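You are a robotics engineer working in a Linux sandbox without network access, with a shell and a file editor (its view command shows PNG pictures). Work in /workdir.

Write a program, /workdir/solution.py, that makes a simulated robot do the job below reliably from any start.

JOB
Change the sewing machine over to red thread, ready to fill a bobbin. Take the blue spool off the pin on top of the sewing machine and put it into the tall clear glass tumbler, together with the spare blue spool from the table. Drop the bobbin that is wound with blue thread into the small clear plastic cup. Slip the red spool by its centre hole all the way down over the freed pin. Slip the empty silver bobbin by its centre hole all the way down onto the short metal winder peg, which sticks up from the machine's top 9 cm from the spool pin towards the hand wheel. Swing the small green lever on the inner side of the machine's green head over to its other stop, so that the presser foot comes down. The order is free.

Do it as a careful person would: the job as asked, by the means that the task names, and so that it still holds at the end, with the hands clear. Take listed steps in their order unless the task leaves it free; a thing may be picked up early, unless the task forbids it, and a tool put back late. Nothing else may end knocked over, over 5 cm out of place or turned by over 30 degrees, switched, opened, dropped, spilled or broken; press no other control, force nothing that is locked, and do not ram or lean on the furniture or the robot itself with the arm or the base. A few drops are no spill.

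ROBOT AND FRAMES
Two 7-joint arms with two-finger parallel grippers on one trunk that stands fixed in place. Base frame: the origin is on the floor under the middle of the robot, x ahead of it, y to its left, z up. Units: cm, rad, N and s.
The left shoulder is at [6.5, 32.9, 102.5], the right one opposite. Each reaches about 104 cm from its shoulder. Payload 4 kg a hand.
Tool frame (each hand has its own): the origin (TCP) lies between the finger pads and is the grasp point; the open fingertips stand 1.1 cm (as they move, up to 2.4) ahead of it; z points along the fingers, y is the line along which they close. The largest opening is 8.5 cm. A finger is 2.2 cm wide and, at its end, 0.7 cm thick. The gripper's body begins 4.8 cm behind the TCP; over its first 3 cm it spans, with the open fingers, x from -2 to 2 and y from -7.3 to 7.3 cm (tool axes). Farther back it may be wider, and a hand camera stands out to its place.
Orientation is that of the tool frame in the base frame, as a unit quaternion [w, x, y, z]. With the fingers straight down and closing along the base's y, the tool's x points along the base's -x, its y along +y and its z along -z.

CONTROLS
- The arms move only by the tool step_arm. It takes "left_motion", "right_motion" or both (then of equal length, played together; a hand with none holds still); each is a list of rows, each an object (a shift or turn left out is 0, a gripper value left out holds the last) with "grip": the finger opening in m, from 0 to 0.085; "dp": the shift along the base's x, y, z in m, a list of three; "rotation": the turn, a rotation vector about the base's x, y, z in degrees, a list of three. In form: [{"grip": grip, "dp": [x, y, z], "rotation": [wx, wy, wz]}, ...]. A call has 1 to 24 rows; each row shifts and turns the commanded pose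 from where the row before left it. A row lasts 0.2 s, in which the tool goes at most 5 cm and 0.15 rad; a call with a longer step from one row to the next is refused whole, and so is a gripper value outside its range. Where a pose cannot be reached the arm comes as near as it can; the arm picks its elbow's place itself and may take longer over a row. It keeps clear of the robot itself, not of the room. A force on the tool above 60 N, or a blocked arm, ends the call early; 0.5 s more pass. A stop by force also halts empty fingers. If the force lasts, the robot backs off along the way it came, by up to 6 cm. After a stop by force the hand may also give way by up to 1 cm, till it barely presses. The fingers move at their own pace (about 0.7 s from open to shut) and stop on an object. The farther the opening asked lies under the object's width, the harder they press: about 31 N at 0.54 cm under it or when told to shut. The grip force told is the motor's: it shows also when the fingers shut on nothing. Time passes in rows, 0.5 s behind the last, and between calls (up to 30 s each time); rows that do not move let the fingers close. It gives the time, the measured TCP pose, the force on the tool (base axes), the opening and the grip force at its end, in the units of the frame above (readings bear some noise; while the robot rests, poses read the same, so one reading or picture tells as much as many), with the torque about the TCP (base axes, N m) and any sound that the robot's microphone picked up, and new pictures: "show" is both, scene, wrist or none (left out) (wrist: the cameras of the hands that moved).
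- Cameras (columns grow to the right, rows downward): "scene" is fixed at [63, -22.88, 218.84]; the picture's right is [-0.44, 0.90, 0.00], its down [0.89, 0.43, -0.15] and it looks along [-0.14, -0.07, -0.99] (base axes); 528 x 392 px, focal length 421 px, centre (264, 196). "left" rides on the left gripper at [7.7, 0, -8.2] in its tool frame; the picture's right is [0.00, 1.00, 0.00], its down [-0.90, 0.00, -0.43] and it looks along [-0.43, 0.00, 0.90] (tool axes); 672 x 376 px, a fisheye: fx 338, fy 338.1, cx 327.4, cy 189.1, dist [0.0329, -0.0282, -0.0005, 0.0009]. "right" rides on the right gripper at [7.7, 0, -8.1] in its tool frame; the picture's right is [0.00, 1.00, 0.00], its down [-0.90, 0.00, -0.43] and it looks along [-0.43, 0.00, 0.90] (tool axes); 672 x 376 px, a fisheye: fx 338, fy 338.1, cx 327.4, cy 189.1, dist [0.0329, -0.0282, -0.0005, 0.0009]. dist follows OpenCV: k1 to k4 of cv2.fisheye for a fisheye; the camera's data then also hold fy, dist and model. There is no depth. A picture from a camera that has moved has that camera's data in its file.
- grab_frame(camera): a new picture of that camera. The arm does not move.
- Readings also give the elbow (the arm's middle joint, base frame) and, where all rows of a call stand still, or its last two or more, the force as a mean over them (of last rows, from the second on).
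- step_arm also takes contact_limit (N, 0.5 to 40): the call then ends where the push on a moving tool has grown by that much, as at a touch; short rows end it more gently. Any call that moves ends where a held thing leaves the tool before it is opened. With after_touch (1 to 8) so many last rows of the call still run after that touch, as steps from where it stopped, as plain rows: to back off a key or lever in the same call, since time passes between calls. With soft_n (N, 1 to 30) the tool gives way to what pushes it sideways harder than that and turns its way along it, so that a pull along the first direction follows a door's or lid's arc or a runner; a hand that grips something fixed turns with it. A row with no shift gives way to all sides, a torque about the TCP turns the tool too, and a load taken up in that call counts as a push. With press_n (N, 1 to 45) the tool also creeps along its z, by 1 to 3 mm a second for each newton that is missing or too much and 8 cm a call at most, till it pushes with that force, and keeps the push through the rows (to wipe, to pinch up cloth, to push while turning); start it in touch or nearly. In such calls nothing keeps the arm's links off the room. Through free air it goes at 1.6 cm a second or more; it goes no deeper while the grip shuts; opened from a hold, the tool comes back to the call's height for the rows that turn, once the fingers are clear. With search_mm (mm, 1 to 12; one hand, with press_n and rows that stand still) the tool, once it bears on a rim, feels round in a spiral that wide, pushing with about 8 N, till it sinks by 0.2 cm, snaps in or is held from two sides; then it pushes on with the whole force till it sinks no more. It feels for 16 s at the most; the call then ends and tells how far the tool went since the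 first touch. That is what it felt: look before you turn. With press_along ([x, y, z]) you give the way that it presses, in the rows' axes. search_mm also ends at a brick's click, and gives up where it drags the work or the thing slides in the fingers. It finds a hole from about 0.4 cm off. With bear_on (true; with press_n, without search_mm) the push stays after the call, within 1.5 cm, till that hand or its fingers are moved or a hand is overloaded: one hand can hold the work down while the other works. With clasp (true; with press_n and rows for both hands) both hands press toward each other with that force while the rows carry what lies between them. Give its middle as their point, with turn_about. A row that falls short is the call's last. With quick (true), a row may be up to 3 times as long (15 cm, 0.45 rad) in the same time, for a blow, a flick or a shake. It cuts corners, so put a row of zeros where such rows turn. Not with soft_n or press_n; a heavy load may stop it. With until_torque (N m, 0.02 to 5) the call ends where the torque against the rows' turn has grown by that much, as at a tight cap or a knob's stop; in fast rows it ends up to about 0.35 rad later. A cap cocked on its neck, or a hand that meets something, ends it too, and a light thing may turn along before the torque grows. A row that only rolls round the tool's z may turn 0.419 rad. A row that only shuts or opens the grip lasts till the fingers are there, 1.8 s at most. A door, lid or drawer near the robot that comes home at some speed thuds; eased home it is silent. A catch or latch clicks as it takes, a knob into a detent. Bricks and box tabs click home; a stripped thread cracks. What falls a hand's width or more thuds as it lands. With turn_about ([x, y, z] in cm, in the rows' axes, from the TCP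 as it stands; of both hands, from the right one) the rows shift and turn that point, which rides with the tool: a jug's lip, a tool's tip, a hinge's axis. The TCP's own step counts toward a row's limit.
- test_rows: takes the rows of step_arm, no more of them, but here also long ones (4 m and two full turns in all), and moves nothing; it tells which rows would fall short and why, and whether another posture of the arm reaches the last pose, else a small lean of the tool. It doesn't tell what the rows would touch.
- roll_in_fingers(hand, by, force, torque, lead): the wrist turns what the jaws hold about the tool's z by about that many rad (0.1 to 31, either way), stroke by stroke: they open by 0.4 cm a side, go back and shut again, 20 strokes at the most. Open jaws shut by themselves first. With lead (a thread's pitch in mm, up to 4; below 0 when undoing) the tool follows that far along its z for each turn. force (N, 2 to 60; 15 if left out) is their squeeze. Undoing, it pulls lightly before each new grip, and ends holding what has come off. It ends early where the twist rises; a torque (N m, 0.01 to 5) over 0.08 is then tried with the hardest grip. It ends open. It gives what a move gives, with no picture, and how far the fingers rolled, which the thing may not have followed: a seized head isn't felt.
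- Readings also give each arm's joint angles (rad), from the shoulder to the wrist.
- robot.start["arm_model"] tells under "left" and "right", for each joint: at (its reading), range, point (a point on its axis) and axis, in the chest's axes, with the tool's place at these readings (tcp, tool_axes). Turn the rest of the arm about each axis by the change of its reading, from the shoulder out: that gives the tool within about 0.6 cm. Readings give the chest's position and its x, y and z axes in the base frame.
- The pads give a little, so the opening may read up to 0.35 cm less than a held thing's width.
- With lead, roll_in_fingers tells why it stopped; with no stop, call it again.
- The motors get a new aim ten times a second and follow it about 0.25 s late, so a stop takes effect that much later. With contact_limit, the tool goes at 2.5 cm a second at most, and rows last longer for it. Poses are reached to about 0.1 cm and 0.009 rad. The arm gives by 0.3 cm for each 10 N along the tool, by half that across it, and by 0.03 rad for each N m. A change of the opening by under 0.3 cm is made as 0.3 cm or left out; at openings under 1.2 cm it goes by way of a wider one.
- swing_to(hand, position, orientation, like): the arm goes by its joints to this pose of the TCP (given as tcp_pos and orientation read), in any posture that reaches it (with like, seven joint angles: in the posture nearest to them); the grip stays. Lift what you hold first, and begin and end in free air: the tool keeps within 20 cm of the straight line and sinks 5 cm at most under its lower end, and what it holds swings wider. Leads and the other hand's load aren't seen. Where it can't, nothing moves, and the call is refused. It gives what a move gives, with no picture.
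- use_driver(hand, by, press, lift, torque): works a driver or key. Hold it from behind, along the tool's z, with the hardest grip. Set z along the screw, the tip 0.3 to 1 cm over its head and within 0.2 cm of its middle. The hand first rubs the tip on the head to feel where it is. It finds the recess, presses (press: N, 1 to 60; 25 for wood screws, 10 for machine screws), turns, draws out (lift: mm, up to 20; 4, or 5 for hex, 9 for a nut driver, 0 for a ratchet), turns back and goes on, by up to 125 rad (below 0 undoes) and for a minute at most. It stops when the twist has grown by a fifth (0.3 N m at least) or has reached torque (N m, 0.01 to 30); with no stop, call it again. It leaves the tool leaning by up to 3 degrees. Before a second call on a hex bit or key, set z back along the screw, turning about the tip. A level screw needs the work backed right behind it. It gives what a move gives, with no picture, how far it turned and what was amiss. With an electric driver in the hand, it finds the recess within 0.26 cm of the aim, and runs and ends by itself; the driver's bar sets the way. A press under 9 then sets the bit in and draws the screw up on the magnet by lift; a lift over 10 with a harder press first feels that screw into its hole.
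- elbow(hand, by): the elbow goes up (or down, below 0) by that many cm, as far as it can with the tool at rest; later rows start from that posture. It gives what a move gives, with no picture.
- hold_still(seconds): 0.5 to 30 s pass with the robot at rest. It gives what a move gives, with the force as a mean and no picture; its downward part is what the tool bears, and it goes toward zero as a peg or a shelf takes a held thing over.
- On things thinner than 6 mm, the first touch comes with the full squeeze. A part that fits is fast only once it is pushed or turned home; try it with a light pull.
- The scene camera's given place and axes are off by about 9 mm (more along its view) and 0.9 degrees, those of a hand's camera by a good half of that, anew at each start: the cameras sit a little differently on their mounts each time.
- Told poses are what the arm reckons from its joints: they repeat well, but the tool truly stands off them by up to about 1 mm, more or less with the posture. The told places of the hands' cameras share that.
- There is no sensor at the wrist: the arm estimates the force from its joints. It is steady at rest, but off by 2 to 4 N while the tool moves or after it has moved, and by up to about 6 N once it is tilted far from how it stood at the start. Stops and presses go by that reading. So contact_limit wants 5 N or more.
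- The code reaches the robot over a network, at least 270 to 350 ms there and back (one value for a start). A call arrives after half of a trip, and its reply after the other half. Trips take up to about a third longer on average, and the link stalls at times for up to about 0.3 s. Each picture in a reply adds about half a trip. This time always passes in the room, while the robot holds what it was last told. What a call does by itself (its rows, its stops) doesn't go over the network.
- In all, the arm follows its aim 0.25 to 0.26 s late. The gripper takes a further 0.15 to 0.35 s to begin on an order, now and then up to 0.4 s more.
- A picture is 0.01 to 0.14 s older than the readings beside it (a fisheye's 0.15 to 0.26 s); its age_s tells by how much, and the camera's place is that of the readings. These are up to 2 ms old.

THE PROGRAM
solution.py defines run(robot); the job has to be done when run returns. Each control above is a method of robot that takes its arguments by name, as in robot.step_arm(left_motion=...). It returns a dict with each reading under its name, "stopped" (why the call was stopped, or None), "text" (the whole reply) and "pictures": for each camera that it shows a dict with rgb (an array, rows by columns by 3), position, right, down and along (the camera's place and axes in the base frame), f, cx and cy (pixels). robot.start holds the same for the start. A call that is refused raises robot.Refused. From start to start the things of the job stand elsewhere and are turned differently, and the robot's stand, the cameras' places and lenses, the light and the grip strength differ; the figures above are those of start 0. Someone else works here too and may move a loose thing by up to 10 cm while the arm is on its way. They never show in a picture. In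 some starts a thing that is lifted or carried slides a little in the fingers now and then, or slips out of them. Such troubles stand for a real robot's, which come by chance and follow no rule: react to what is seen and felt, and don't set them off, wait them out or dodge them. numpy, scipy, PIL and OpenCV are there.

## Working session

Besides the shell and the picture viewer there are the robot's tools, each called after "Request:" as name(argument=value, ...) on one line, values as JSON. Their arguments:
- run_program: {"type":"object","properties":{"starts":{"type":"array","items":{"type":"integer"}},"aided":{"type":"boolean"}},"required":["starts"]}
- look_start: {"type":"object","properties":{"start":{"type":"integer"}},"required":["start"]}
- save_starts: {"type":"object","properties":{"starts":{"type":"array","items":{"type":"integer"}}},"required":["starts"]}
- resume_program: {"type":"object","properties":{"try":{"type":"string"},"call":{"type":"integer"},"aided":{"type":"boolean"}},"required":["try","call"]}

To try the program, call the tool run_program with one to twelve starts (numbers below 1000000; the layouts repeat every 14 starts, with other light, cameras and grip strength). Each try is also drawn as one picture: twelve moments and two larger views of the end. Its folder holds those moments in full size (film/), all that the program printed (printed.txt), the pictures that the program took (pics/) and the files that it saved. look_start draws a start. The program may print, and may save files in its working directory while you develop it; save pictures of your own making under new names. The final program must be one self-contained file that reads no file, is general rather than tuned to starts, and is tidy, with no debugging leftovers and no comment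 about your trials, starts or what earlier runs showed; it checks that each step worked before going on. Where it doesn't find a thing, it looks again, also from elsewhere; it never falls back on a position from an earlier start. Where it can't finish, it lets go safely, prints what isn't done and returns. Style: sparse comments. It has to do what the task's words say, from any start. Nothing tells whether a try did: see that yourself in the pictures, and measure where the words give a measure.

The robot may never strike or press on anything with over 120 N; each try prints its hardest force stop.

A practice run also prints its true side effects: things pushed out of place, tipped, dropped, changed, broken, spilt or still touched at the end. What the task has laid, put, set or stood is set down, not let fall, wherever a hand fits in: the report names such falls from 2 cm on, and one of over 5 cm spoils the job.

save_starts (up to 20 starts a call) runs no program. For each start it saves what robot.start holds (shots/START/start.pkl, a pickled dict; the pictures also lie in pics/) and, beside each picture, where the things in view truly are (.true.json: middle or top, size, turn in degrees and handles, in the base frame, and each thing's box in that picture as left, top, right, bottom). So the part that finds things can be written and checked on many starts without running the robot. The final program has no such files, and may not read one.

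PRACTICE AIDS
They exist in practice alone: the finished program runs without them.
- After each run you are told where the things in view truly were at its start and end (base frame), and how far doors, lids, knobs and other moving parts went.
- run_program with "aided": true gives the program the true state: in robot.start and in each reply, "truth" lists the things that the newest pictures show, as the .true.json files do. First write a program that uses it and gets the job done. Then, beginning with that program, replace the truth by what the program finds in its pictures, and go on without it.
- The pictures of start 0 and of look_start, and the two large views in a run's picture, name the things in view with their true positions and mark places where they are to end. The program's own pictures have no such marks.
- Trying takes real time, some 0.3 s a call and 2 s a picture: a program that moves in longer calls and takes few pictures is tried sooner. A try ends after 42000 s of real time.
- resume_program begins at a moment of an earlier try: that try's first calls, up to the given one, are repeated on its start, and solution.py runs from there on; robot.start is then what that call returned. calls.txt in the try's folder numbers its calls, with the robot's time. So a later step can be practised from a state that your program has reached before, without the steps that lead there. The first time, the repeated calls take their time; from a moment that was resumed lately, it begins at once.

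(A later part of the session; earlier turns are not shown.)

```bash
cd /workdir/dev; cat mk.sh; wc -l parts/*; cat ed.py; cat rep.sh; ls ../runs | tail -20
```

```text
#!/bin/bash
cd /workdir/dev/parts
cat 00_head.py 10_pic.py 20_kin.py 25_see.py 27_eyes.py 30_arm.py 40_job.py > /workdir/solution.py
for extra in "$@"; do cat $extra.py >> /workdir/solution.py; done
cd /workdir; python3 -c "import ast,sys;exec(compile(open('solution.py').read(),'s','exec'),{'__name__':'__main__'})" && wc -l solution.py
   112 parts/00_head.py
    54 parts/10_pic.py
   220 parts/20_kin.py
   274 parts/25_see.py
   147 parts/27_eyes.py
   338 parts/30_arm.py
   586 parts/40_job.py
   109 parts/90_dev.py
    57 parts/base.py
    26 parts/ex1.py
    17 parts/t_ex.py
   306 parts/t_job.py
    35 parts/t_lie.py
    23 parts/t_slip.py
  2304 total
def sub(f,a,b):
    f='/workdir/dev/parts/'+f+'.py'
    s=open(f).read(); assert s.count(a)==1,(f,a,s.count(a)); open(f,'w').write(s.replace(a,b))
def between(f,a,b,new):
    f='/workdir/dev/parts/'+f+'.py'
    s=open(f).read(); assert s.count(a)==1,(f,a,s.count(a)); i=s.index(a); j=s.index(b,i) if b else len(s); open(f,'w').write(s[:i]+new+s[j:])
#!/bin/bash
# rep.sh RUN : short report
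for d in $(ls -d /workdir/runs/$1_start* | sort -V); do echo "== $(basename $d) $(grep -o 'end t.*' $d/trace.txt) taps $(grep -c ' tap ' $d/trace.txt)"; grep -n "EMULATED\|Trouble\|Not done\|MOVED\|STOPPED\|CRASH\|REFUSED\|SOUND\|^lose\|^shift_aside\|Error" $d/trace.txt | cut -c1-200 | head -${2:-14}; done
018_start10
018_start11
018_start12
018_start13
018_start7
018_start8
018_start9
019_start14
019_start17
019_start20
019_start23
020_start14
020_start16
020_start22
021_start15
021_start18
021_start20
021_start24
021_start26
021_start27
```

```bash
cd /workdir/dev; cat parts/00_head* parts/10_pic* parts/20_kin*
```

```text
"""Change the sewing machine over to red thread. Lengths are in cm, angles in rad.

Places are given in the base frame, or in the machine frame: its origin is on the floor under the
spool pin, x runs toward the green head, y toward the operator and z up.
"""
from contextlib import suppress
from dataclasses import dataclass, field, replace
from functools import partial
from itertools import product

import cv2
import numpy as np
from scipy import ndimage
from scipy.optimize import least_squares
from scipy.spatial.transform import Rotation

rad = np.radians
UP = np.array([0.0, 0.0, 1.0])
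AZIMUTHS = rad(np.arange(0, 360, 15))
CAMERA_PLACE = np.array([7.7, 0, -8.2])

TABLE_Z, TRAVEL_Z = 80.0, 90.0
TABLE_AREA = (-27, 62, 5, 41)
LEVELS = [(TABLE_Z, (-27, 62, -26, 41)), (87.5, (-16, 35, -7, 20)), (109.0, (-15, 23, -4, 9))]
OUT_OF_THE_WAY = [(-16, 20, 82), (6, 10, 89), (4, 2, 111), (42, 6, 82), (4, -16, 82)]
TABLE_BOX = (-28, 125, -28, 40, 60, TABLE_Z)
MACHINE_BOXES = {
    'bed': (-16, 23.5, -6.5, 10.5, 80, 87.5),
    'tray': (8, 34, -7, 19, 80, 87.5),
    'column': (-16, -3.5, -5.5, 9.7, 80, 108.6),
    'arm': (-14, 22, -3, 7.3, 101, 109),
    'head': (13.6, 23, -3.5, 8.4, 95, 108.6),
    'wheel': (-19, -16, -2.7, 6.7, 97.8, 107.2),
    'controls': (-13.5, -7, 9, 12.3, 88.5, 101.5),
    'button': (17.5, 20.5, 8, 9.8, 97, 100),
    'slider': (-6, -4.4, 4.2, 5.8, 109, 110.5),
    'post': (-11.5, -10.5, 1.5, 2.5, 109, 110.3),
    'guide': (16, 17.3, -0.6, 0.6, 109, 110.6),
    'lever': (11.9, 12.9, 5.5, 11.3, 94, 99.4),
    'pin': (-0.3, 0.3, -0.3, 0.3, 109, 113.5),
    'peg': (-8.8, -8.2, 1.7, 2.3, 109, 111.3),
}
ROOM_BOXES = [TABLE_BOX, (-200, 200, -60, -27, 0, 300), (-20, 200, -60, -21, 124, 300),
              (-26, -14, -28, -5, 80, 105), (72, 125, -28, 40, 80, 125)]
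ROBOT_BOXES = [(-11, 16, -47, 47, 0, 75), (-10, -2, -4, 4, 0, 250)]
TRAY_FRONT, TRAY_TOP, TRAY_THICKNESS = 19.0, 87.0, 0.5
PIN_FOOT, PIN_TOP = np.array([0, 0, 109.1]), 113.5
PEG_FOOT, PEG_TOP = np.array([-8.5, 2, 109.4]), 111.25
SLIDER_TOP = np.array([-5.2, 4.9, 110.4])
LEVER_PIVOT, LEVER_LENGTH, LEVER_RADIUS = np.array([12.4, 6, 97]), 5.25, 0.45
LEVER_UP, LEVER_DOWN = rad(20.5), rad(-29.5)


@dataclass(frozen=True)
class Kind:
    """A round thing. Reels have a hole and a core between two flanges; a vessel's rim shows dark or bright."""
    name: str
    radius: float
    height: float
    least_fit: float
    hole: float = 0.0
    core: float = 0.0
    flange: float = 0.0
    rim: float = 0.0
    rim_shade: int = 0


RED_SPOOL = Kind('red spool', 1.55, 5.0, 0.5, hole=0.38, core=1.36, flange=0.2)
BLUE_SPOOL = replace(RED_SPOOL, name='blue spool')
BLUE_BOBBIN = Kind('blue bobbin', 1.05, 1.15, 0.5, hole=0.32, core=0.9, flange=0.1)
EMPTY_BOBBIN = replace(BLUE_BOBBIN, name='empty bobbin', core=0.42)
TUMBLER = Kind('tumbler', 4.0, 9.2, 0.4, rim=3.82, rim_shade=-1)
CUP = Kind('cup', 3.0, 5.2, 0.5, rim=2.9, rim_shade=1)
FELT = Kind('spool pin', 1.75, 0.1, 0.5)
WINDER = Kind('winder peg', 0.85, 0.4, 0.4, flange=0.4)
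TUMBLER_FLOOR, TUMBLER_INSIDE = 81.2, ([81.5, 89.2], [3.17, 3.63])
FIRST_LEAN = rad(8)


class Trouble(Exception):
    """A step did not work."""


class NoWay(Trouble):
    """No clear way leads there."""


def unit(v):
    return v / (np.linalg.norm(v, axis=-1, keepdims=True) + 1e-12)


def heading(azimuth):
    return np.array([np.cos(azimuth), np.sin(azimuth), 0.0])


def azimuth_of(v):
    return np.arctan2(v[1], v[0])


def turn(vector):
    return Rotation.from_rotvec(vector).as_matrix()


def turn_between(a, b):
    return Rotation.from_matrix(b @ np.swapaxes(a, -1, -2)).as_rotvec()


def tool_axes(azimuth, tilt):
    """Fingers tilted from straight down toward the azimuth, with the camera on top."""
    x = np.cos(tilt) * heading(azimuth) + np.sin(tilt) * UP
    z = np.sin(tilt) * heading(azimuth) - np.cos(tilt) * UP
    return np.column_stack([x, np.cross(z, x), z])


# ---------------------------------------------------------------- pictures

class Picture:
    """A camera's picture; mount is the shift and turn by which its told pose is off."""

    def __init__(self, data, mount=np.zeros(6), arm=None):
        self.rgb = data['rgb'].astype(np.float32)
        self.hand, self.load = arm and (*arm.pose, arm.opening), arm and arm.load
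        axes = Rotation.from_matrix(np.column_stack([data[k] for k in ('right', 'down', 'along')])).as_matrix()
        self.told = np.array(data['position']), axes
        self.position, self.axes = data['position'] + axes @ mount[:3], axes @ turn(mount[3:])
        self.focal = np.array([data['f'], data.get('fy', data['f'])])
        self.middle = np.array([data['cx'], data['cy']])
        self.angles = np.linspace(0, 1.4, 1401)
        self.spread = np.tan(self.angles)
        if data.get('model') == 'fisheye':
            self.spread = self.angles * np.polyval([*data['dist'][::-1], 1], self.angles ** 2)

    def distance(self, points):
        return np.linalg.norm(points - self.position, axis=-1)

    def project(self, points):
        local = (points - self.position) @ self.axes
        off = np.hypot(local[..., :1], local[..., 1:2]) + 1e-9
        spread = np.interp(np.arctan2(off, local[..., 2:]), self.angles, self.spread)
        return self.middle + self.focal * local[..., :2] * spread / off

    def frames(self, points):
        pixels = self.project(points)
        return np.all((pixels > 2) & (pixels < np.array(self.rgb.shape[1::-1]) - 3), -1)

    def shows(self, points):
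        """Which points lie in the frame and not behind the camera's own fingers or what they hold."""
        p, r, opening = self.hand
        y, tip = opening / 2, finger_reach(opening)
        fingers = [(-1.1, 1.1, y, y + 0.8, tip - 4, tip), (-0.8, 0.8, y, y + 1.5, tip - 4, tip - 0.6),
                   (-1.9, 1.9, y - 0.2, y + 3.2, -9, tip - 3.6), (-2, 2, 0, 7.3, -9, -4.4)]
        lengths = np.arange(3, 19, 0.15)
        local = (self.position + unit(points - self.position)[..., None, :] * lengths[:, None] - p) @ r
        blocked = self.load.gap(local) < 0.1 if self.load else False
        local[..., 1] = np.abs(local[..., 1])
        blocked |= box_gap(local, fingers) < 0.06
        return self.frames(points) & ~(blocked & (lengths < self.distance(points)[..., None] - 0.1)).any(-1)

    def sample(self, pixels):
        flat = pixels.astype(np.float32).reshape(-1, pixels.shape[-2], 2)
        found = cv2.remap(self.rgb, flat, None, cv2.INTER_LINEAR, borderMode=cv2.BORDER_REPLICATE)
        return found.reshape(*pixels.shape[:-1], 3)

    def colours(self, points):
        """Logarithms of red, green and blue, so that their differences do not depend on the light."""
        return np.log(self.sample(self.project(points)) + 6)


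# ---------------------------------------------------------------- shapes and kinematics

PAD_SPHERES = 16


def finger_reach(opening):
    """How far the fingertips stand ahead of the TCP."""
    return np.sqrt(5.75 ** 2 - (opening / 2 - 0.57) ** 2) - 3.3


def hand_spheres(opening):
    """The hand as rows of x, y, z, radius in the tool frame, the pads first; the radii include a margin."""
    y, tip = opening / 2, finger_reach(opening)
    half = [(x, y + 0.35, tip - back, 0.42) for x in (-0.75, 0.75) for back in (0.35, 1.3, 2.3)]
    half += [(0, y + 0.9, tip - 1.3, 0.65), (0, y + 1.1, tip - 2.3, 0.8)]
    half += [(x, y + out, tip - back, 0.85) for x in (-0.7, 0.7) for out, back in ((0.8, 3.4), (1.6, 4.4))]
    knuckle = np.linspace([y + 2.5, tip - 5.3], [5.65 + 0.15 * y, -6.3 - 0.55 * y], 4)
    half += [(x, *place, 0.85) for x in (-0.7, 0.7) for place in knuckle]
    half += [(0, 4.3, -7.6, 2.0)] + [(x, y + 0.8, tip - 4.5, 0.8) for x in (-1.35, 1.35)] + [(0, y / 2 + 1, -5, 2.4)]
    half += [(8.4, 1.8, -10.3, 2.8), (6.3, 2.3, -16.3, 3.2)]
    middle = [(0, 0, -9.5, 4.6), (-3.8, 0, -10.6, 3.2)] + [(0, 0, z, 5.3) for z in (-14, -19, -25)]
    pads = np.array(half[:8])
    return np.vstack([pads, pads * [1, -1, 1, 1], half[8:], np.array(half[8:]) * [1, -1, 1, 1], middle])


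def finger_edges(opening):
    """Points on the outer edges of one finger, in the tool frame."""
    y, tip = opening / 2, finger_reach(opening)
    back = np.arange(0, 8, 0.1)
    edges = [(np.interp(back, [3.8, 3.9], [1.1, 1.35]), np.interp(back, [3.8, 4.7], [0.72, 3])),
             (np.interp(back, [3.8, 3.9], [0.75, 1.35]), np.interp(back, [0.5, 0.6, 3.9, 4.7], [0.72, 1.42, 1.42, 3]))]
    return np.vstack([np.column_stack([sign * x, y + out, tip - back]) for x, out in edges for sign in (-1, 1)])


def box_gap(points, boxes):
    boxes = np.asarray(boxes, np.float32)
    gap = np.full(points.shape[:-1], np.inf, np.float32)
    x, y, z = np.moveaxis(points.astype(np.float32), -1, 0)
    for box in boxes:
        square = 0
        for v, low, high in zip((x, y, z), box[0::2], box[1::2]):
            square = square + np.maximum(np.maximum(low - v, v - high), 0) ** 2
        gap = np.minimum(gap, square)
    return np.sqrt(gap)


def segment_gap(points, a, b):
    along = np.clip(np.sum((points - a) * (b - a), -1) / np.sum((b - a) ** 2, -1), 0, 1)
    return np.linalg.norm(points - a - along[..., None] * (b - a), axis=-1)


def glide(p0, r0, p1, r1, shift=4.0, angle=0.14):
    """Poses along straight moves, the first left out; a leading batch axis stays in front."""
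    spin = turn_between(r0, r1)
    n = int(np.ceil(max(np.linalg.norm(p1 - p0, axis=-1).max() / shift,
                        np.linalg.norm(spin, axis=-1).max() / angle, 1)))
    shares = np.arange(1, n + 1) / n
    return (np.stack([p0 + s * (p1 - p0) for s in shares], -2),
            np.stack([turn(s * spin) @ r0 for s in shares], -3))


class Chain:
    """Kinematics of one arm, for many postures at once."""

    def __init__(self, model, chest):
        self.low, self.high = np.array(model['range']).T
        self.points, self.axes = np.array(model['point']) + chest, unit(np.array(model['axis']))
        self.tcp = np.array(model['tcp']) + chest
        self.tool = Rotation.from_matrix(np.array(model['tool_axes']).T).as_matrix()
        stretched = self.forward(-np.array([model['at']]))
        self.tcp, self.tool, self.points, self.axes = (part[0] for part in stretched)
        self.shoulder = self.points[1]

    def forward(self, q):
        """TCP, tool axes, joint points and joint axes."""
        r, t = np.tile(np.eye(3), (len(q), 1, 1)), np.zeros((len(q), 3))
        points, axes = [], []
        for point, axis, angle in zip(self.points, self.axes, q.T):
            points.append(r @ point + t)
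            axes.append(r @ axis)
            k = np.cross(np.eye(3), axis)
            r = r @ (np.eye(3) + np.sin(angle)[:, None, None] * k + (1 - np.cos(angle))[:, None, None] * (k @ k))
            t = points[-1] - r @ point
        return r @ self.tcp + t, r @ self.tool, np.stack(points, 1), np.stack(axes, 1)

    def follow(self, q, p, r, rounds=2):
        """Least joint motion to the poses, as the robot makes it, and what is left of the way."""
        for _ in range(rounds):
            tcp, tool, points, axes = self.forward(q)
            error = np.hstack([(p - tcp) / 30, np.cross(tool, r, axis=-2).sum(-1) / 2])
            jac = np.concatenate([np.cross(axes, tcp[:, None] - points) / 30, axes], 2)
            gram = np.swapaxes(jac, 1, 2) @ jac + 1e-4 * np.eye(6)
            step = (jac @ np.linalg.solve(gram, error[..., None]))[..., 0]
            q = q + step / np.maximum(1, np.abs(step).max(1, keepdims=True) / 0.4)
        return q, np.linalg.norm(error, axis=1)

    def postures(self, p, r):
        """Postures with the elbow up for each pose, and the pose that each belongs to."""
        upper, fore = np.diff(self.points[[1, 3, 5], 2])
        swivels = rad(np.arange(-75, 76, 15))
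        owner = np.repeat(np.arange(len(p)), len(swivels))
        swivel = np.tile(swivels, len(p))[:, None]
        line = p[owner] - (self.tcp[2] - self.points[5, 2]) * r[owner, :, 2] - self.shoulder
        span = np.linalg.norm(line, axis=1, keepdims=True)
        keep = (span[:, 0] > 26) & (span[:, 0] < upper + fore - 0.2)
        owner, swivel, line, span = owner[keep], swivel[keep], line[keep], span[keep]
        if not len(owner):
            return np.zeros((0, 7)), owner
        along = (upper ** 2 - fore ** 2 + span ** 2) / (2 * span)
        side = unit(np.cross(UP, line))
        out = np.cos(swivel) * np.cross(unit(line), side) + np.sin(swivel) * side
        elbow = along * unit(line) + np.sqrt(upper ** 2 - along ** 2) * out
        a, b = unit(elbow), unit(line - elbow)
        hinge = unit(np.cross(a, b))
        top = Rotation.from_matrix(np.stack([np.cross(hinge, a), hinge, a], 2))
        low = np.stack([np.cross(hinge, b), hinge, b], 1)
        wrist = Rotation.from_matrix(low @ r[owner] @ self.tool.T)
        bend = np.arccos(np.sum(a * b, 1, keepdims=True))
        both = [[e, e * [1, -1, 1] + [np.pi, 0, np.pi]] for e in (top.as_euler('ZYZ'), wrist.as_euler('ZYZ'))]
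        q = np.vstack([np.hstack([s, bend, w]) for s in both[0] for w in both[1]])
        q = (q * np.sign(self.axes.sum(1)) + np.pi) % (2 * np.pi) - np.pi
        owner = np.tile(owner, 4)
        keep = self.slack(q) > 0
        q, miss = self.follow(q[keep], p[owner[keep]], r[owner[keep]], 4)
        return q[miss < 0.01], owner[keep][miss < 0.01]

    def slack(self, q):
        """How far the joints stay from their ends and the elbow from being straight."""
        return np.minimum(np.minimum(q - self.low, self.high - q).min(-1) - 0.08, q[..., 3] - 0.3)

    @staticmethod
    def link_spheres(points):
        shoulder, elbow, wrist = points[:, 1], points[:, 3], points[:, 5]
        centres = [shoulder + s * (elbow - shoulder) for s in np.linspace(0.2, 1, 6)]
        centres += [elbow + s * (wrist - elbow) for s in np.linspace(0.25, 1, 4)]
        return np.stack(centres, 1), np.array([7, 7, 7, 7, 7, 8.5, 6.5, 6.5, 6.5, 7])


@dataclass(eq=False)
class Thing:
    kind: Kind
    centre: np.ndarray = None
    axis: np.ndarray = field(default_factory=UP.copy)
    track: list = field(default_factory=list)

    @property
    def upright(self):
        return abs(self.axis[2]) > 0.9

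    @property
    def top(self):
        return self.centre + self.axis * self.kind.height / 2

    @property
    def foot(self):
        return self.centre - self.axis * self.kind.height / 2

    def gap(self, points):
        along = (points - self.centre) @ self.axis
        across = np.linalg.norm(points - self.centre - along[..., None] * self.axis, axis=-1)
        return np.hypot(np.maximum(np.abs(along) - self.kind.height / 2, 0), np.maximum(across - self.kind.radius, 0))

    def apart(self, other):
        return np.linalg.norm(self.centre - other.centre)

    def carried_by(self, p, r):
        return Thing(self.kind, p + r @ self.centre, r @ self.axis)

    def seen_from(self, p, r):
        return Thing(self.kind, (self.centre - p) @ r, self.axis @ r)


def standing_on(kind, foot):
    return Thing(kind, foot + kind.height / 2 * UP)


class World:
    """Where the machine and the loose things are believed to be; doubt is how far off the machine may be."""

    def __init__(self):
        self.origin, self.yaw, self.doubt, self.things = np.zeros(3), 0.0, 0.0, []

    @property
    def axes(self):
        return turn(self.yaw * UP)

    def to_base(self, points):
        return np.asarray(points, float) @ self.axes.T + self.origin

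    def to_machine(self, points):
        return (points - self.origin) @ self.axes

    def align(self, pin, peg):
        self.origin = pin * [1, 1, 0]
        self.yaw = azimuth_of(peg - pin) - azimuth_of(PEG_FOOT)

    def forget(self, thing):
        self.things = [other for other in self.things if other is not thing]

    def place(self, thing, found):
        self.forget(thing)
        self.things.append(thing)
        thing.centre, thing.axis, thing.track = found.centre, found.axis, []

    def gap(self, points, skip=()):
        boxes = ROOM_BOXES + [box for name, box in MACHINE_BOXES.items() if name not in skip]
        gap = box_gap(self.to_machine(points), boxes) - self.doubt
        low = points[..., 2] < 125
        near, rest = points[low], gap[low]
        for thing in self.things:
            if thing not in skip:
                rest = np.minimum(rest, thing.gap(near))
        gap[low] = rest
        return gap

    def hides(self, point, eye, skip=()):
        line = point + unit(eye - point) * np.arange(1.5, np.linalg.norm(eye - point), 0.5)[:, None]
        return bool(np.any(self.gap(line, ('pin', 'peg', *skip)) + self.doubt <= 1e-3))
```

```bash
cd /workdir/dev; cat parts/25_see*
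```

```text
# ---------------------------------------------------------------- finding things

def ramp(values, low, high):
    return np.clip((values - low) / (high - low), 0, 1)


def level_grid(xs, ys, z):
    return np.stack([*np.meshgrid(xs, ys), np.full((len(ys), len(xs)), z)], -1)


def find_machine(picture):
    """The machine's rough place by its cream top and green tray on the wood, and how well that fits."""
    xs, ys, near = np.arange(-60, 160.0), np.arange(-160, 160.0), np.arange(-48, 49.0)
    white = np.log(np.percentile(picture.rgb[..., 1], 97) + 6)
    patches = [(109, [(-15, 22, -3, 7)]), (87, [(8, 34, 11, 19), (24, 34, -7, 11)]),
               (TABLE_Z, [(-24, 39, 20, 30), (-24, 7, 12, 20), (35, 39, -10, 20), (-20, 34, -15, -8)])]
    maps = []
    for k, (z, _) in enumerate(patches):
        grid = level_grid(xs, ys, z)
        red, green, _ = np.moveaxis(picture.colours(grid), -1, 0)
        pale = ramp(green, white - 0.6, white - 0.3) * ramp(red - green, -0.1, -0.04)
        likeness = (pale, ramp(green - red, 0.04, 0.12), ramp(red - green, 0.08, 0.18))[k]
        maps.append(np.where(picture.frames(grid), np.maximum(likeness, 0.4 * pale), 0.3).astype(np.float32))
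    best = (0, None, None)
    for yaw in rad(np.arange(0, 360, 3)):
        local = level_grid(near, near, 0) @ turn(yaw * UP)
        score = 1
        for likeness, (_, boxes) in zip(maps, patches):
            inside = (box_gap(local, [(*box, -1, 1) for box in boxes]) == 0).astype(np.float32)
            score = score * cv2.filter2D(likeness, -1, inside / inside.sum())
        row, column = np.unravel_index(score.argmax(), score.shape)
        if score.max() > best[0]:
            best = (score.max(), np.array([xs[column], ys[row], 0]), yaw)
    return best


def spokes_of(thing, eye):
    """The thing's axis turned toward the eye, and directions round it, starting toward the eye."""
    view = eye - thing.centre
    axis = thing.axis if view @ thing.axis > 0 else -thing.axis
    facing = unit(np.cross(axis, np.cross(view, axis) + 1e-4))
    angles = np.linspace(0, 2 * np.pi, 48, endpoint=False)[:, None]
    return axis, np.cos(angles) * facing + np.sin(angles) * np.cross(axis, facing)


def past_top(thing, axis, points, eye):
    """Which points the eye sees beside the thing's near end."""
    end = thing.centre + axis * (thing.kind.height / 2 - thing.kind.flange)
    share = ((end - points) @ axis) / ((eye - points) @ axis)
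    crossing = points + share[:, None] * (eye - points)
    return (share > 1) | (np.linalg.norm(crossing - end, axis=1) > thing.kind.radius + 0.12)


def outline(thing, eye):
    """Points on the edges that the eye sees of the thing, the edges' directions there, and weights."""
    kind = thing.kind
    axis, spokes = spokes_of(thing, eye)
    round_it, end = np.cross(axis, spokes), axis * kind.height / 2
    near, far, lip = thing.centre + end, thing.centre - end, kind.flange * axis
    facing = spokes @ (eye - thing.centre) > kind.radius
    ring = near + (kind.rim or kind.radius) * spokes - facing[:, None] * lip
    if not kind.hole:
        return ring, round_it, np.ones(len(spokes))
    open_end = unit(eye - near) @ axis > 0.3
    parts = [(ring, round_it, facing | open_end), (near + kind.hole * spokes, round_it, np.full(len(spokes), 0.7 * open_end))]
    lower = [(far + kind.radius * spokes, round_it, 0.6 * facing), (far + lip + kind.core * spokes, round_it, 0.6 * facing)]
    grazing = kind.core / max(spokes[0] @ (eye - thing.centre), kind.core)
    for sign in (-1, 1):
        side = grazing * spokes[0] + sign * np.sqrt(1 - grazing ** 2) * round_it[0]
        line = np.linspace(far + 2 * lip, near - 2 * lip, int(3 * kind.height)) + kind.core * side
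        lower.append((line, np.tile(axis, (len(line), 1)), np.full(len(line), 0.6 * (grazing < 1))))
    parts += [(points, along, weights * past_top(thing, axis, points, eye)) for points, along, weights in lower]
    return tuple(np.concatenate(column) for column in zip(*parts))


def settle(picture, thing, freedoms, inertia=0.01):
    """Fits the thing's outline to the picture, and tells from 0 to 1 how well it fits.

    Each row of freedoms is a shift and a turn by which the thing may be off either way.
    """
    freedoms = np.array(freedoms, float)
    grid = np.stack(np.meshgrid(*[np.linspace(-1, 1, 9)] * len(freedoms)), -1).reshape(-1, len(freedoms))
    thing, moved, fit = replace(thing), np.zeros(len(freedoms)), 0.0
    for scale in (1, 0.4, 0.15, 0.05, 0.02):
        points, along, weights = outline(thing, picture.position)
        keep = (weights > 0) & picture.shows(points)
        if weights[keep].sum() < 0.12 * weights.sum():
            return thing, 0.0
        points, along, weights = points[keep], along[keep], weights[keep] / weights[keep].sum()
        pixels = picture.project(points)
        across = unit(picture.project(points + 0.01 * along) - pixels) @ [[0, 1], [-1, 0]]
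        nudges = freedoms[:, None, :3] + np.cross(freedoms[:, None, 3:], points - thing.centre)
        effect = np.sum((picture.project(points + 0.01 * nudges) - pixels) * across, -1) * 100 * scale
        blur = max(0.8, np.abs(effect).max() / 7)
        span = np.ceil(np.abs(effect).sum(0).max() + 4 * blur)
        profile = picture.sample(pixels[:, None] + np.arange(-span, span + 0.1, 0.25)[:, None] * across[:, None])
        if thing.kind.rim:
            blur = max(blur, 0.1 * picture.focal[0] / picture.distance(thing.top))
            bend = ndimage.gaussian_filter1d(profile.mean(-1), 4 * blur, order=2) * (4 * blur) ** 2
            contrast = 3 * np.maximum(-thing.kind.rim_shade * bend, 0)
        else:
            slope = ndimage.gaussian_filter1d(profile, 4 * blur, 1, order=1) * 4 * blur
            contrast = np.linalg.norm(2 * slope - slope.mean(-1, keepdims=True), axis=-1)
        match = contrast / (contrast + 2 + 0.08 * profile.mean((1, 2))[:, None])
        at = 4 * (grid @ effect + span)
        rows, left = np.arange(len(points)), at.astype(int)
        fits = (match[rows, left] + (at - left) * np.diff(match)[rows, left]) @ weights
        best = np.argmax(fits - inertia * np.sum((moved + scale * grid) ** 2, 1))
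        step, moved, fit = scale * grid[best] @ freedoms, moved + scale * grid[best], fits[best]
        thing.centre, thing.axis = thing.centre + step[:3], turn(step[3:]) @ thing.axis
    return thing, float(fit)


def sliding(distance):
    return distance * np.eye(6)[:2]


def rolling(distance):
    return [*sliding(distance), np.r_[0, 0, 0, 0.25 * UP]]


def ring_places(picture, world, radius, z, area):
    """Likely middles of level circles within an area of the machine frame, best first."""
    grid = world.to_base(level_grid(np.arange(*area[:2], 0.1), np.arange(*area[2:], 0.1), z))
    down, right = np.gradient(cv2.GaussianBlur(picture.colours(grid), (0, 0), 0.8), axis=(0, 1))
    slope = right + 1j * down
    usable = picture.frames(grid) & (picture.distance(grid) < 52)
    grain = usable * (slope ** 2).sum(-1) / ((np.abs(slope) ** 2).sum(-1) + 0.025 ** 2)
    near = 0.1 * np.arange(-int(10 * radius) - 4, int(10 * radius) + 5)
    offsets = near + 1j * near[:, None]
    ring = np.exp(-0.5 * ((np.abs(offsets) - radius) / 0.12) ** 2)
    kernel = ring * np.exp(2j * np.angle(offsets)) / ring.sum()
    score = sum(cv2.filter2D(part(grain), -1, part(kernel)) for part in (np.real, np.imag))
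    peaks = (score == ndimage.maximum_filter(score, 15)) & (score > 0.3)
    return grid[peaks][np.argsort(-score[peaks])]


def area_round(world, point, reach):
    x, y, _ = world.to_machine(point)
    return x - reach, x + reach, y - reach, y + reach


def is_there(picture, thing, fit):
    """Whether the fitted outline is a real thing; a standing reel has to show a pale end with a hole in it."""
    kind = thing.kind
    axis, spokes = spokes_of(thing, picture.position)
    near = thing.centre + axis * kind.height / 2
    if fit < kind.least_fit or picture.shows(near + kind.radius * spokes).mean() < 0.55:
        return False
    if not thing.upright:
        return fit > 0.57 and picture.shows(outline(thing, picture.position)[0]).mean() > 0.7
    if not kind.hole:
        return True
    face = np.median(picture.colours(near + 0.68 * kind.radius * spokes), 0)
    hole = np.percentile(picture.colours(near + 0.5 * kind.hole * spokes), 30, axis=0)
    return abs(face[0] - face[1]) < 0.16 and face[2] - face[0] < 0.15 and (face - hole).max() > 0.25


def fits_in_place(picture, thing):
    return settle(picture, thing, sliding(0.25))[1] >= thing.kind.least_fit


def is_gone(picture, thing):
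    """Whether enough of the thing's place is in view to tell that it is not there."""
    return picture.shows(outline(thing, picture.position)[0]).mean() > 0.18 and not fits_in_place(picture, thing)


def kind_by_thread(picture, thing):
    """Which spool or bobbin it is, or None where its thread is not in plain view."""
    kind, eye = thing.kind, picture.position
    if not kind.hole:
        return kind
    axis, spokes = spokes_of(thing, eye)
    lengths = np.linspace(-1, 1, 9)[:, None, None] * (kind.height / 2 - kind.flange - 0.15)
    side = (thing.centre + lengths * axis + 0.87 * kind.radius * spokes[np.arange(-5, 6)]).reshape(-1, 3)
    side = side[past_top(thing, axis, side, eye) & picture.shows(side)]
    is_spool = kind.height == RED_SPOOL.height
    if len(side) < 15 or picture.distance(thing.centre) > 47 or unit(eye - thing.centre) @ axis > (0.96 if is_spool else 0.87):
        return None
    red, green, blue = np.median(picture.colours(side), 0)
    if blue - red > 0.15:
        return BLUE_SPOOL if is_spool else BLUE_BOBBIN
    if is_spool:
        return RED_SPOOL if red - green > 0.55 else None
    on_wood = thing.foot[2] < TABLE_Z + 1
    return EMPTY_BOBBIN if thing.upright and blue - red < (-0.05 if on_wood else 0.05) else None


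def standing(picture, world, kind, level, area):
    """Things of this shape that stand on a level, best first."""
    found = []
    for top in ring_places(picture, world, kind.rim or kind.radius, level + kind.height, area)[:8]:
        thing, fit = settle(picture, standing_on(kind, top - kind.height * UP), sliding(0.3))
        if is_there(picture, thing, fit):
            found.append((fit, thing))
    return [thing for _, thing in sorted(found, key=lambda pair: -pair[0])]


def odd_places(picture, world, radius, z, area):
    """Places in plain view on a level that stand out from their surroundings, best first."""
    grid = world.to_base(level_grid(np.arange(*area[:2], 0.2), np.arange(*area[2:], 0.2), z))
    colours = picture.colours(grid)
    colours -= 0.75 * colours.mean(-1, keepdims=True)
    middle = cv2.GaussianBlur(colours, (0, 0), 3.5 * radius)
    round_it = [np.roll(middle, np.rint(13 * radius * heading(a)[:2]).astype(int), (0, 1)) for a in AZIMUTHS[::3]]
    score = np.min(np.linalg.norm(round_it - middle, axis=-1), 0) * picture.frames(grid) * (picture.distance(grid) < 42)
    peaks = (score == ndimage.maximum_filter(score, 15)) & (score > 0.05)
    places = grid[peaks][np.argsort(-score[peaks])]
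    return [place for place in places[picture.shows(places)] if not world.hides(place, picture.position)]


def lying(picture, world, kind, level, area):
    """Reels of this shape that lie on their side on a level, best first."""
    found = []
    for place in odd_places(picture, world, kind.radius, level + 0.87 * kind.radius, area)[:5]:
        fits = [settle(picture, Thing(kind, place, heading(a)), rolling(0.5 * kind.radius)) for a in AZIMUTHS[:12:2]]
        thing, fit = max(fits, key=lambda pair: pair[1])
        if is_there(picture, thing, fit) and kind_by_thread(picture, thing):
            found.append((fit, thing))
    return [thing for _, thing in sorted(found, key=lambda pair: -pair[0])]


def share_of(picture, points, channel, least):
    """The share of the points at which green (1) or blue (2) outweighs red."""
    colours = picture.colours(points)
    return np.mean(picture.shows(points) & (colours[:, channel] - colours[:, 0] > least))


def floor_of(vessel, height):
    """Points that fill the vessel's inside at a height."""
    grid = level_grid(*[np.linspace(-0.62, 0.62, 41) * vessel.kind.radius] * 2, 0).reshape(-1, 3)
    return vessel.foot + height * UP + grid[np.linalg.norm(grid, axis=1) < 0.62 * vessel.kind.radius]


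def holds_bobbin(picture, cup):
    """Whether a bobbin's hole or thread shows dark against the cup's pale floor."""
    points = floor_of(cup, 1.2)
    red = picture.colours(points)[:, 0]
    return np.mean(picture.shows(points) & (red < np.median(red) - 0.6)) > 0.004


def find_pin_and_winder(picture, world):
    """The spool on the pin and the winder, which is told from other marks by the green slider beside it."""
    for spool in standing(picture, world, BLUE_SPOOL, PIN_FOOT[2], (-11, 11, -11, 11)):
        for top in ring_places(picture, world, WINDER.radius, PEG_FOOT[2], area_round(world, spool.centre, 11))[:12]:
            guess = World()
            guess.align(spool.centre, top)
            slider = guess.to_base(SLIDER_TOP + 0.3 * np.array([heading(a) for a in AZIMUTHS]))
            fits = np.linalg.norm(guess.to_base(PEG_FOOT) - top) < 0.7 and np.cos(guess.yaw - world.yaw) > 0.7
            if fits and share_of(picture, slider, 1, 0.06) > 0.6:
                return spool, standing_on(WINDER, top - WINDER.height * UP)
    return None


def heading_error(picture, world):
    """How far the machine is turned from its believed heading, by the tray's front edge; 0 if that is not in view."""
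    xs, ys = np.arange(16, 33.0), TRAY_FRONT + np.arange(-2, 2, 0.05)
    from_front = world.to_machine(picture.position)[1] > TRAY_FRONT
    grid = world.to_base(level_grid(xs, ys, TRAY_TOP - TRAY_THICKNESS * from_front))
    green = picture.colours(grid) @ [-1, 1, 0]
    usable = picture.shows(grid[[0, -1]]).all(0) & (picture.distance(grid[0]) < 45)
    usable &= green[:8].mean(0) - green[-8:].mean(0) > 0.2
    errors = (ys[ndimage.gaussian_filter1d(green, 3, 0, order=1).argmin(0)] - TRAY_FRONT) / xs
    error = np.median(errors[usable]) if usable.any() else 0.0
    return error if np.sum(usable & (np.abs(errors - error) < 0.005)) >= 8 else 0.0


def lever_is_down(picture, world):
    """Whether the lever's outer part shows green against the bed where it lies at its lower stop."""
    points = LEVER_PIVOT + np.linspace(0.68, 0.84, 9)[:, None] * LEVER_LENGTH * [0, np.cos(LEVER_DOWN), np.sin(LEVER_DOWN)]
    lever, bed = (picture.colours(world.to_base(points - [aside, 0, 0])) @ [-1, 1, 0] for aside in (0, 1.5))
    return np.mean(lever > np.median(bed) + 0.08) > 0.7
```

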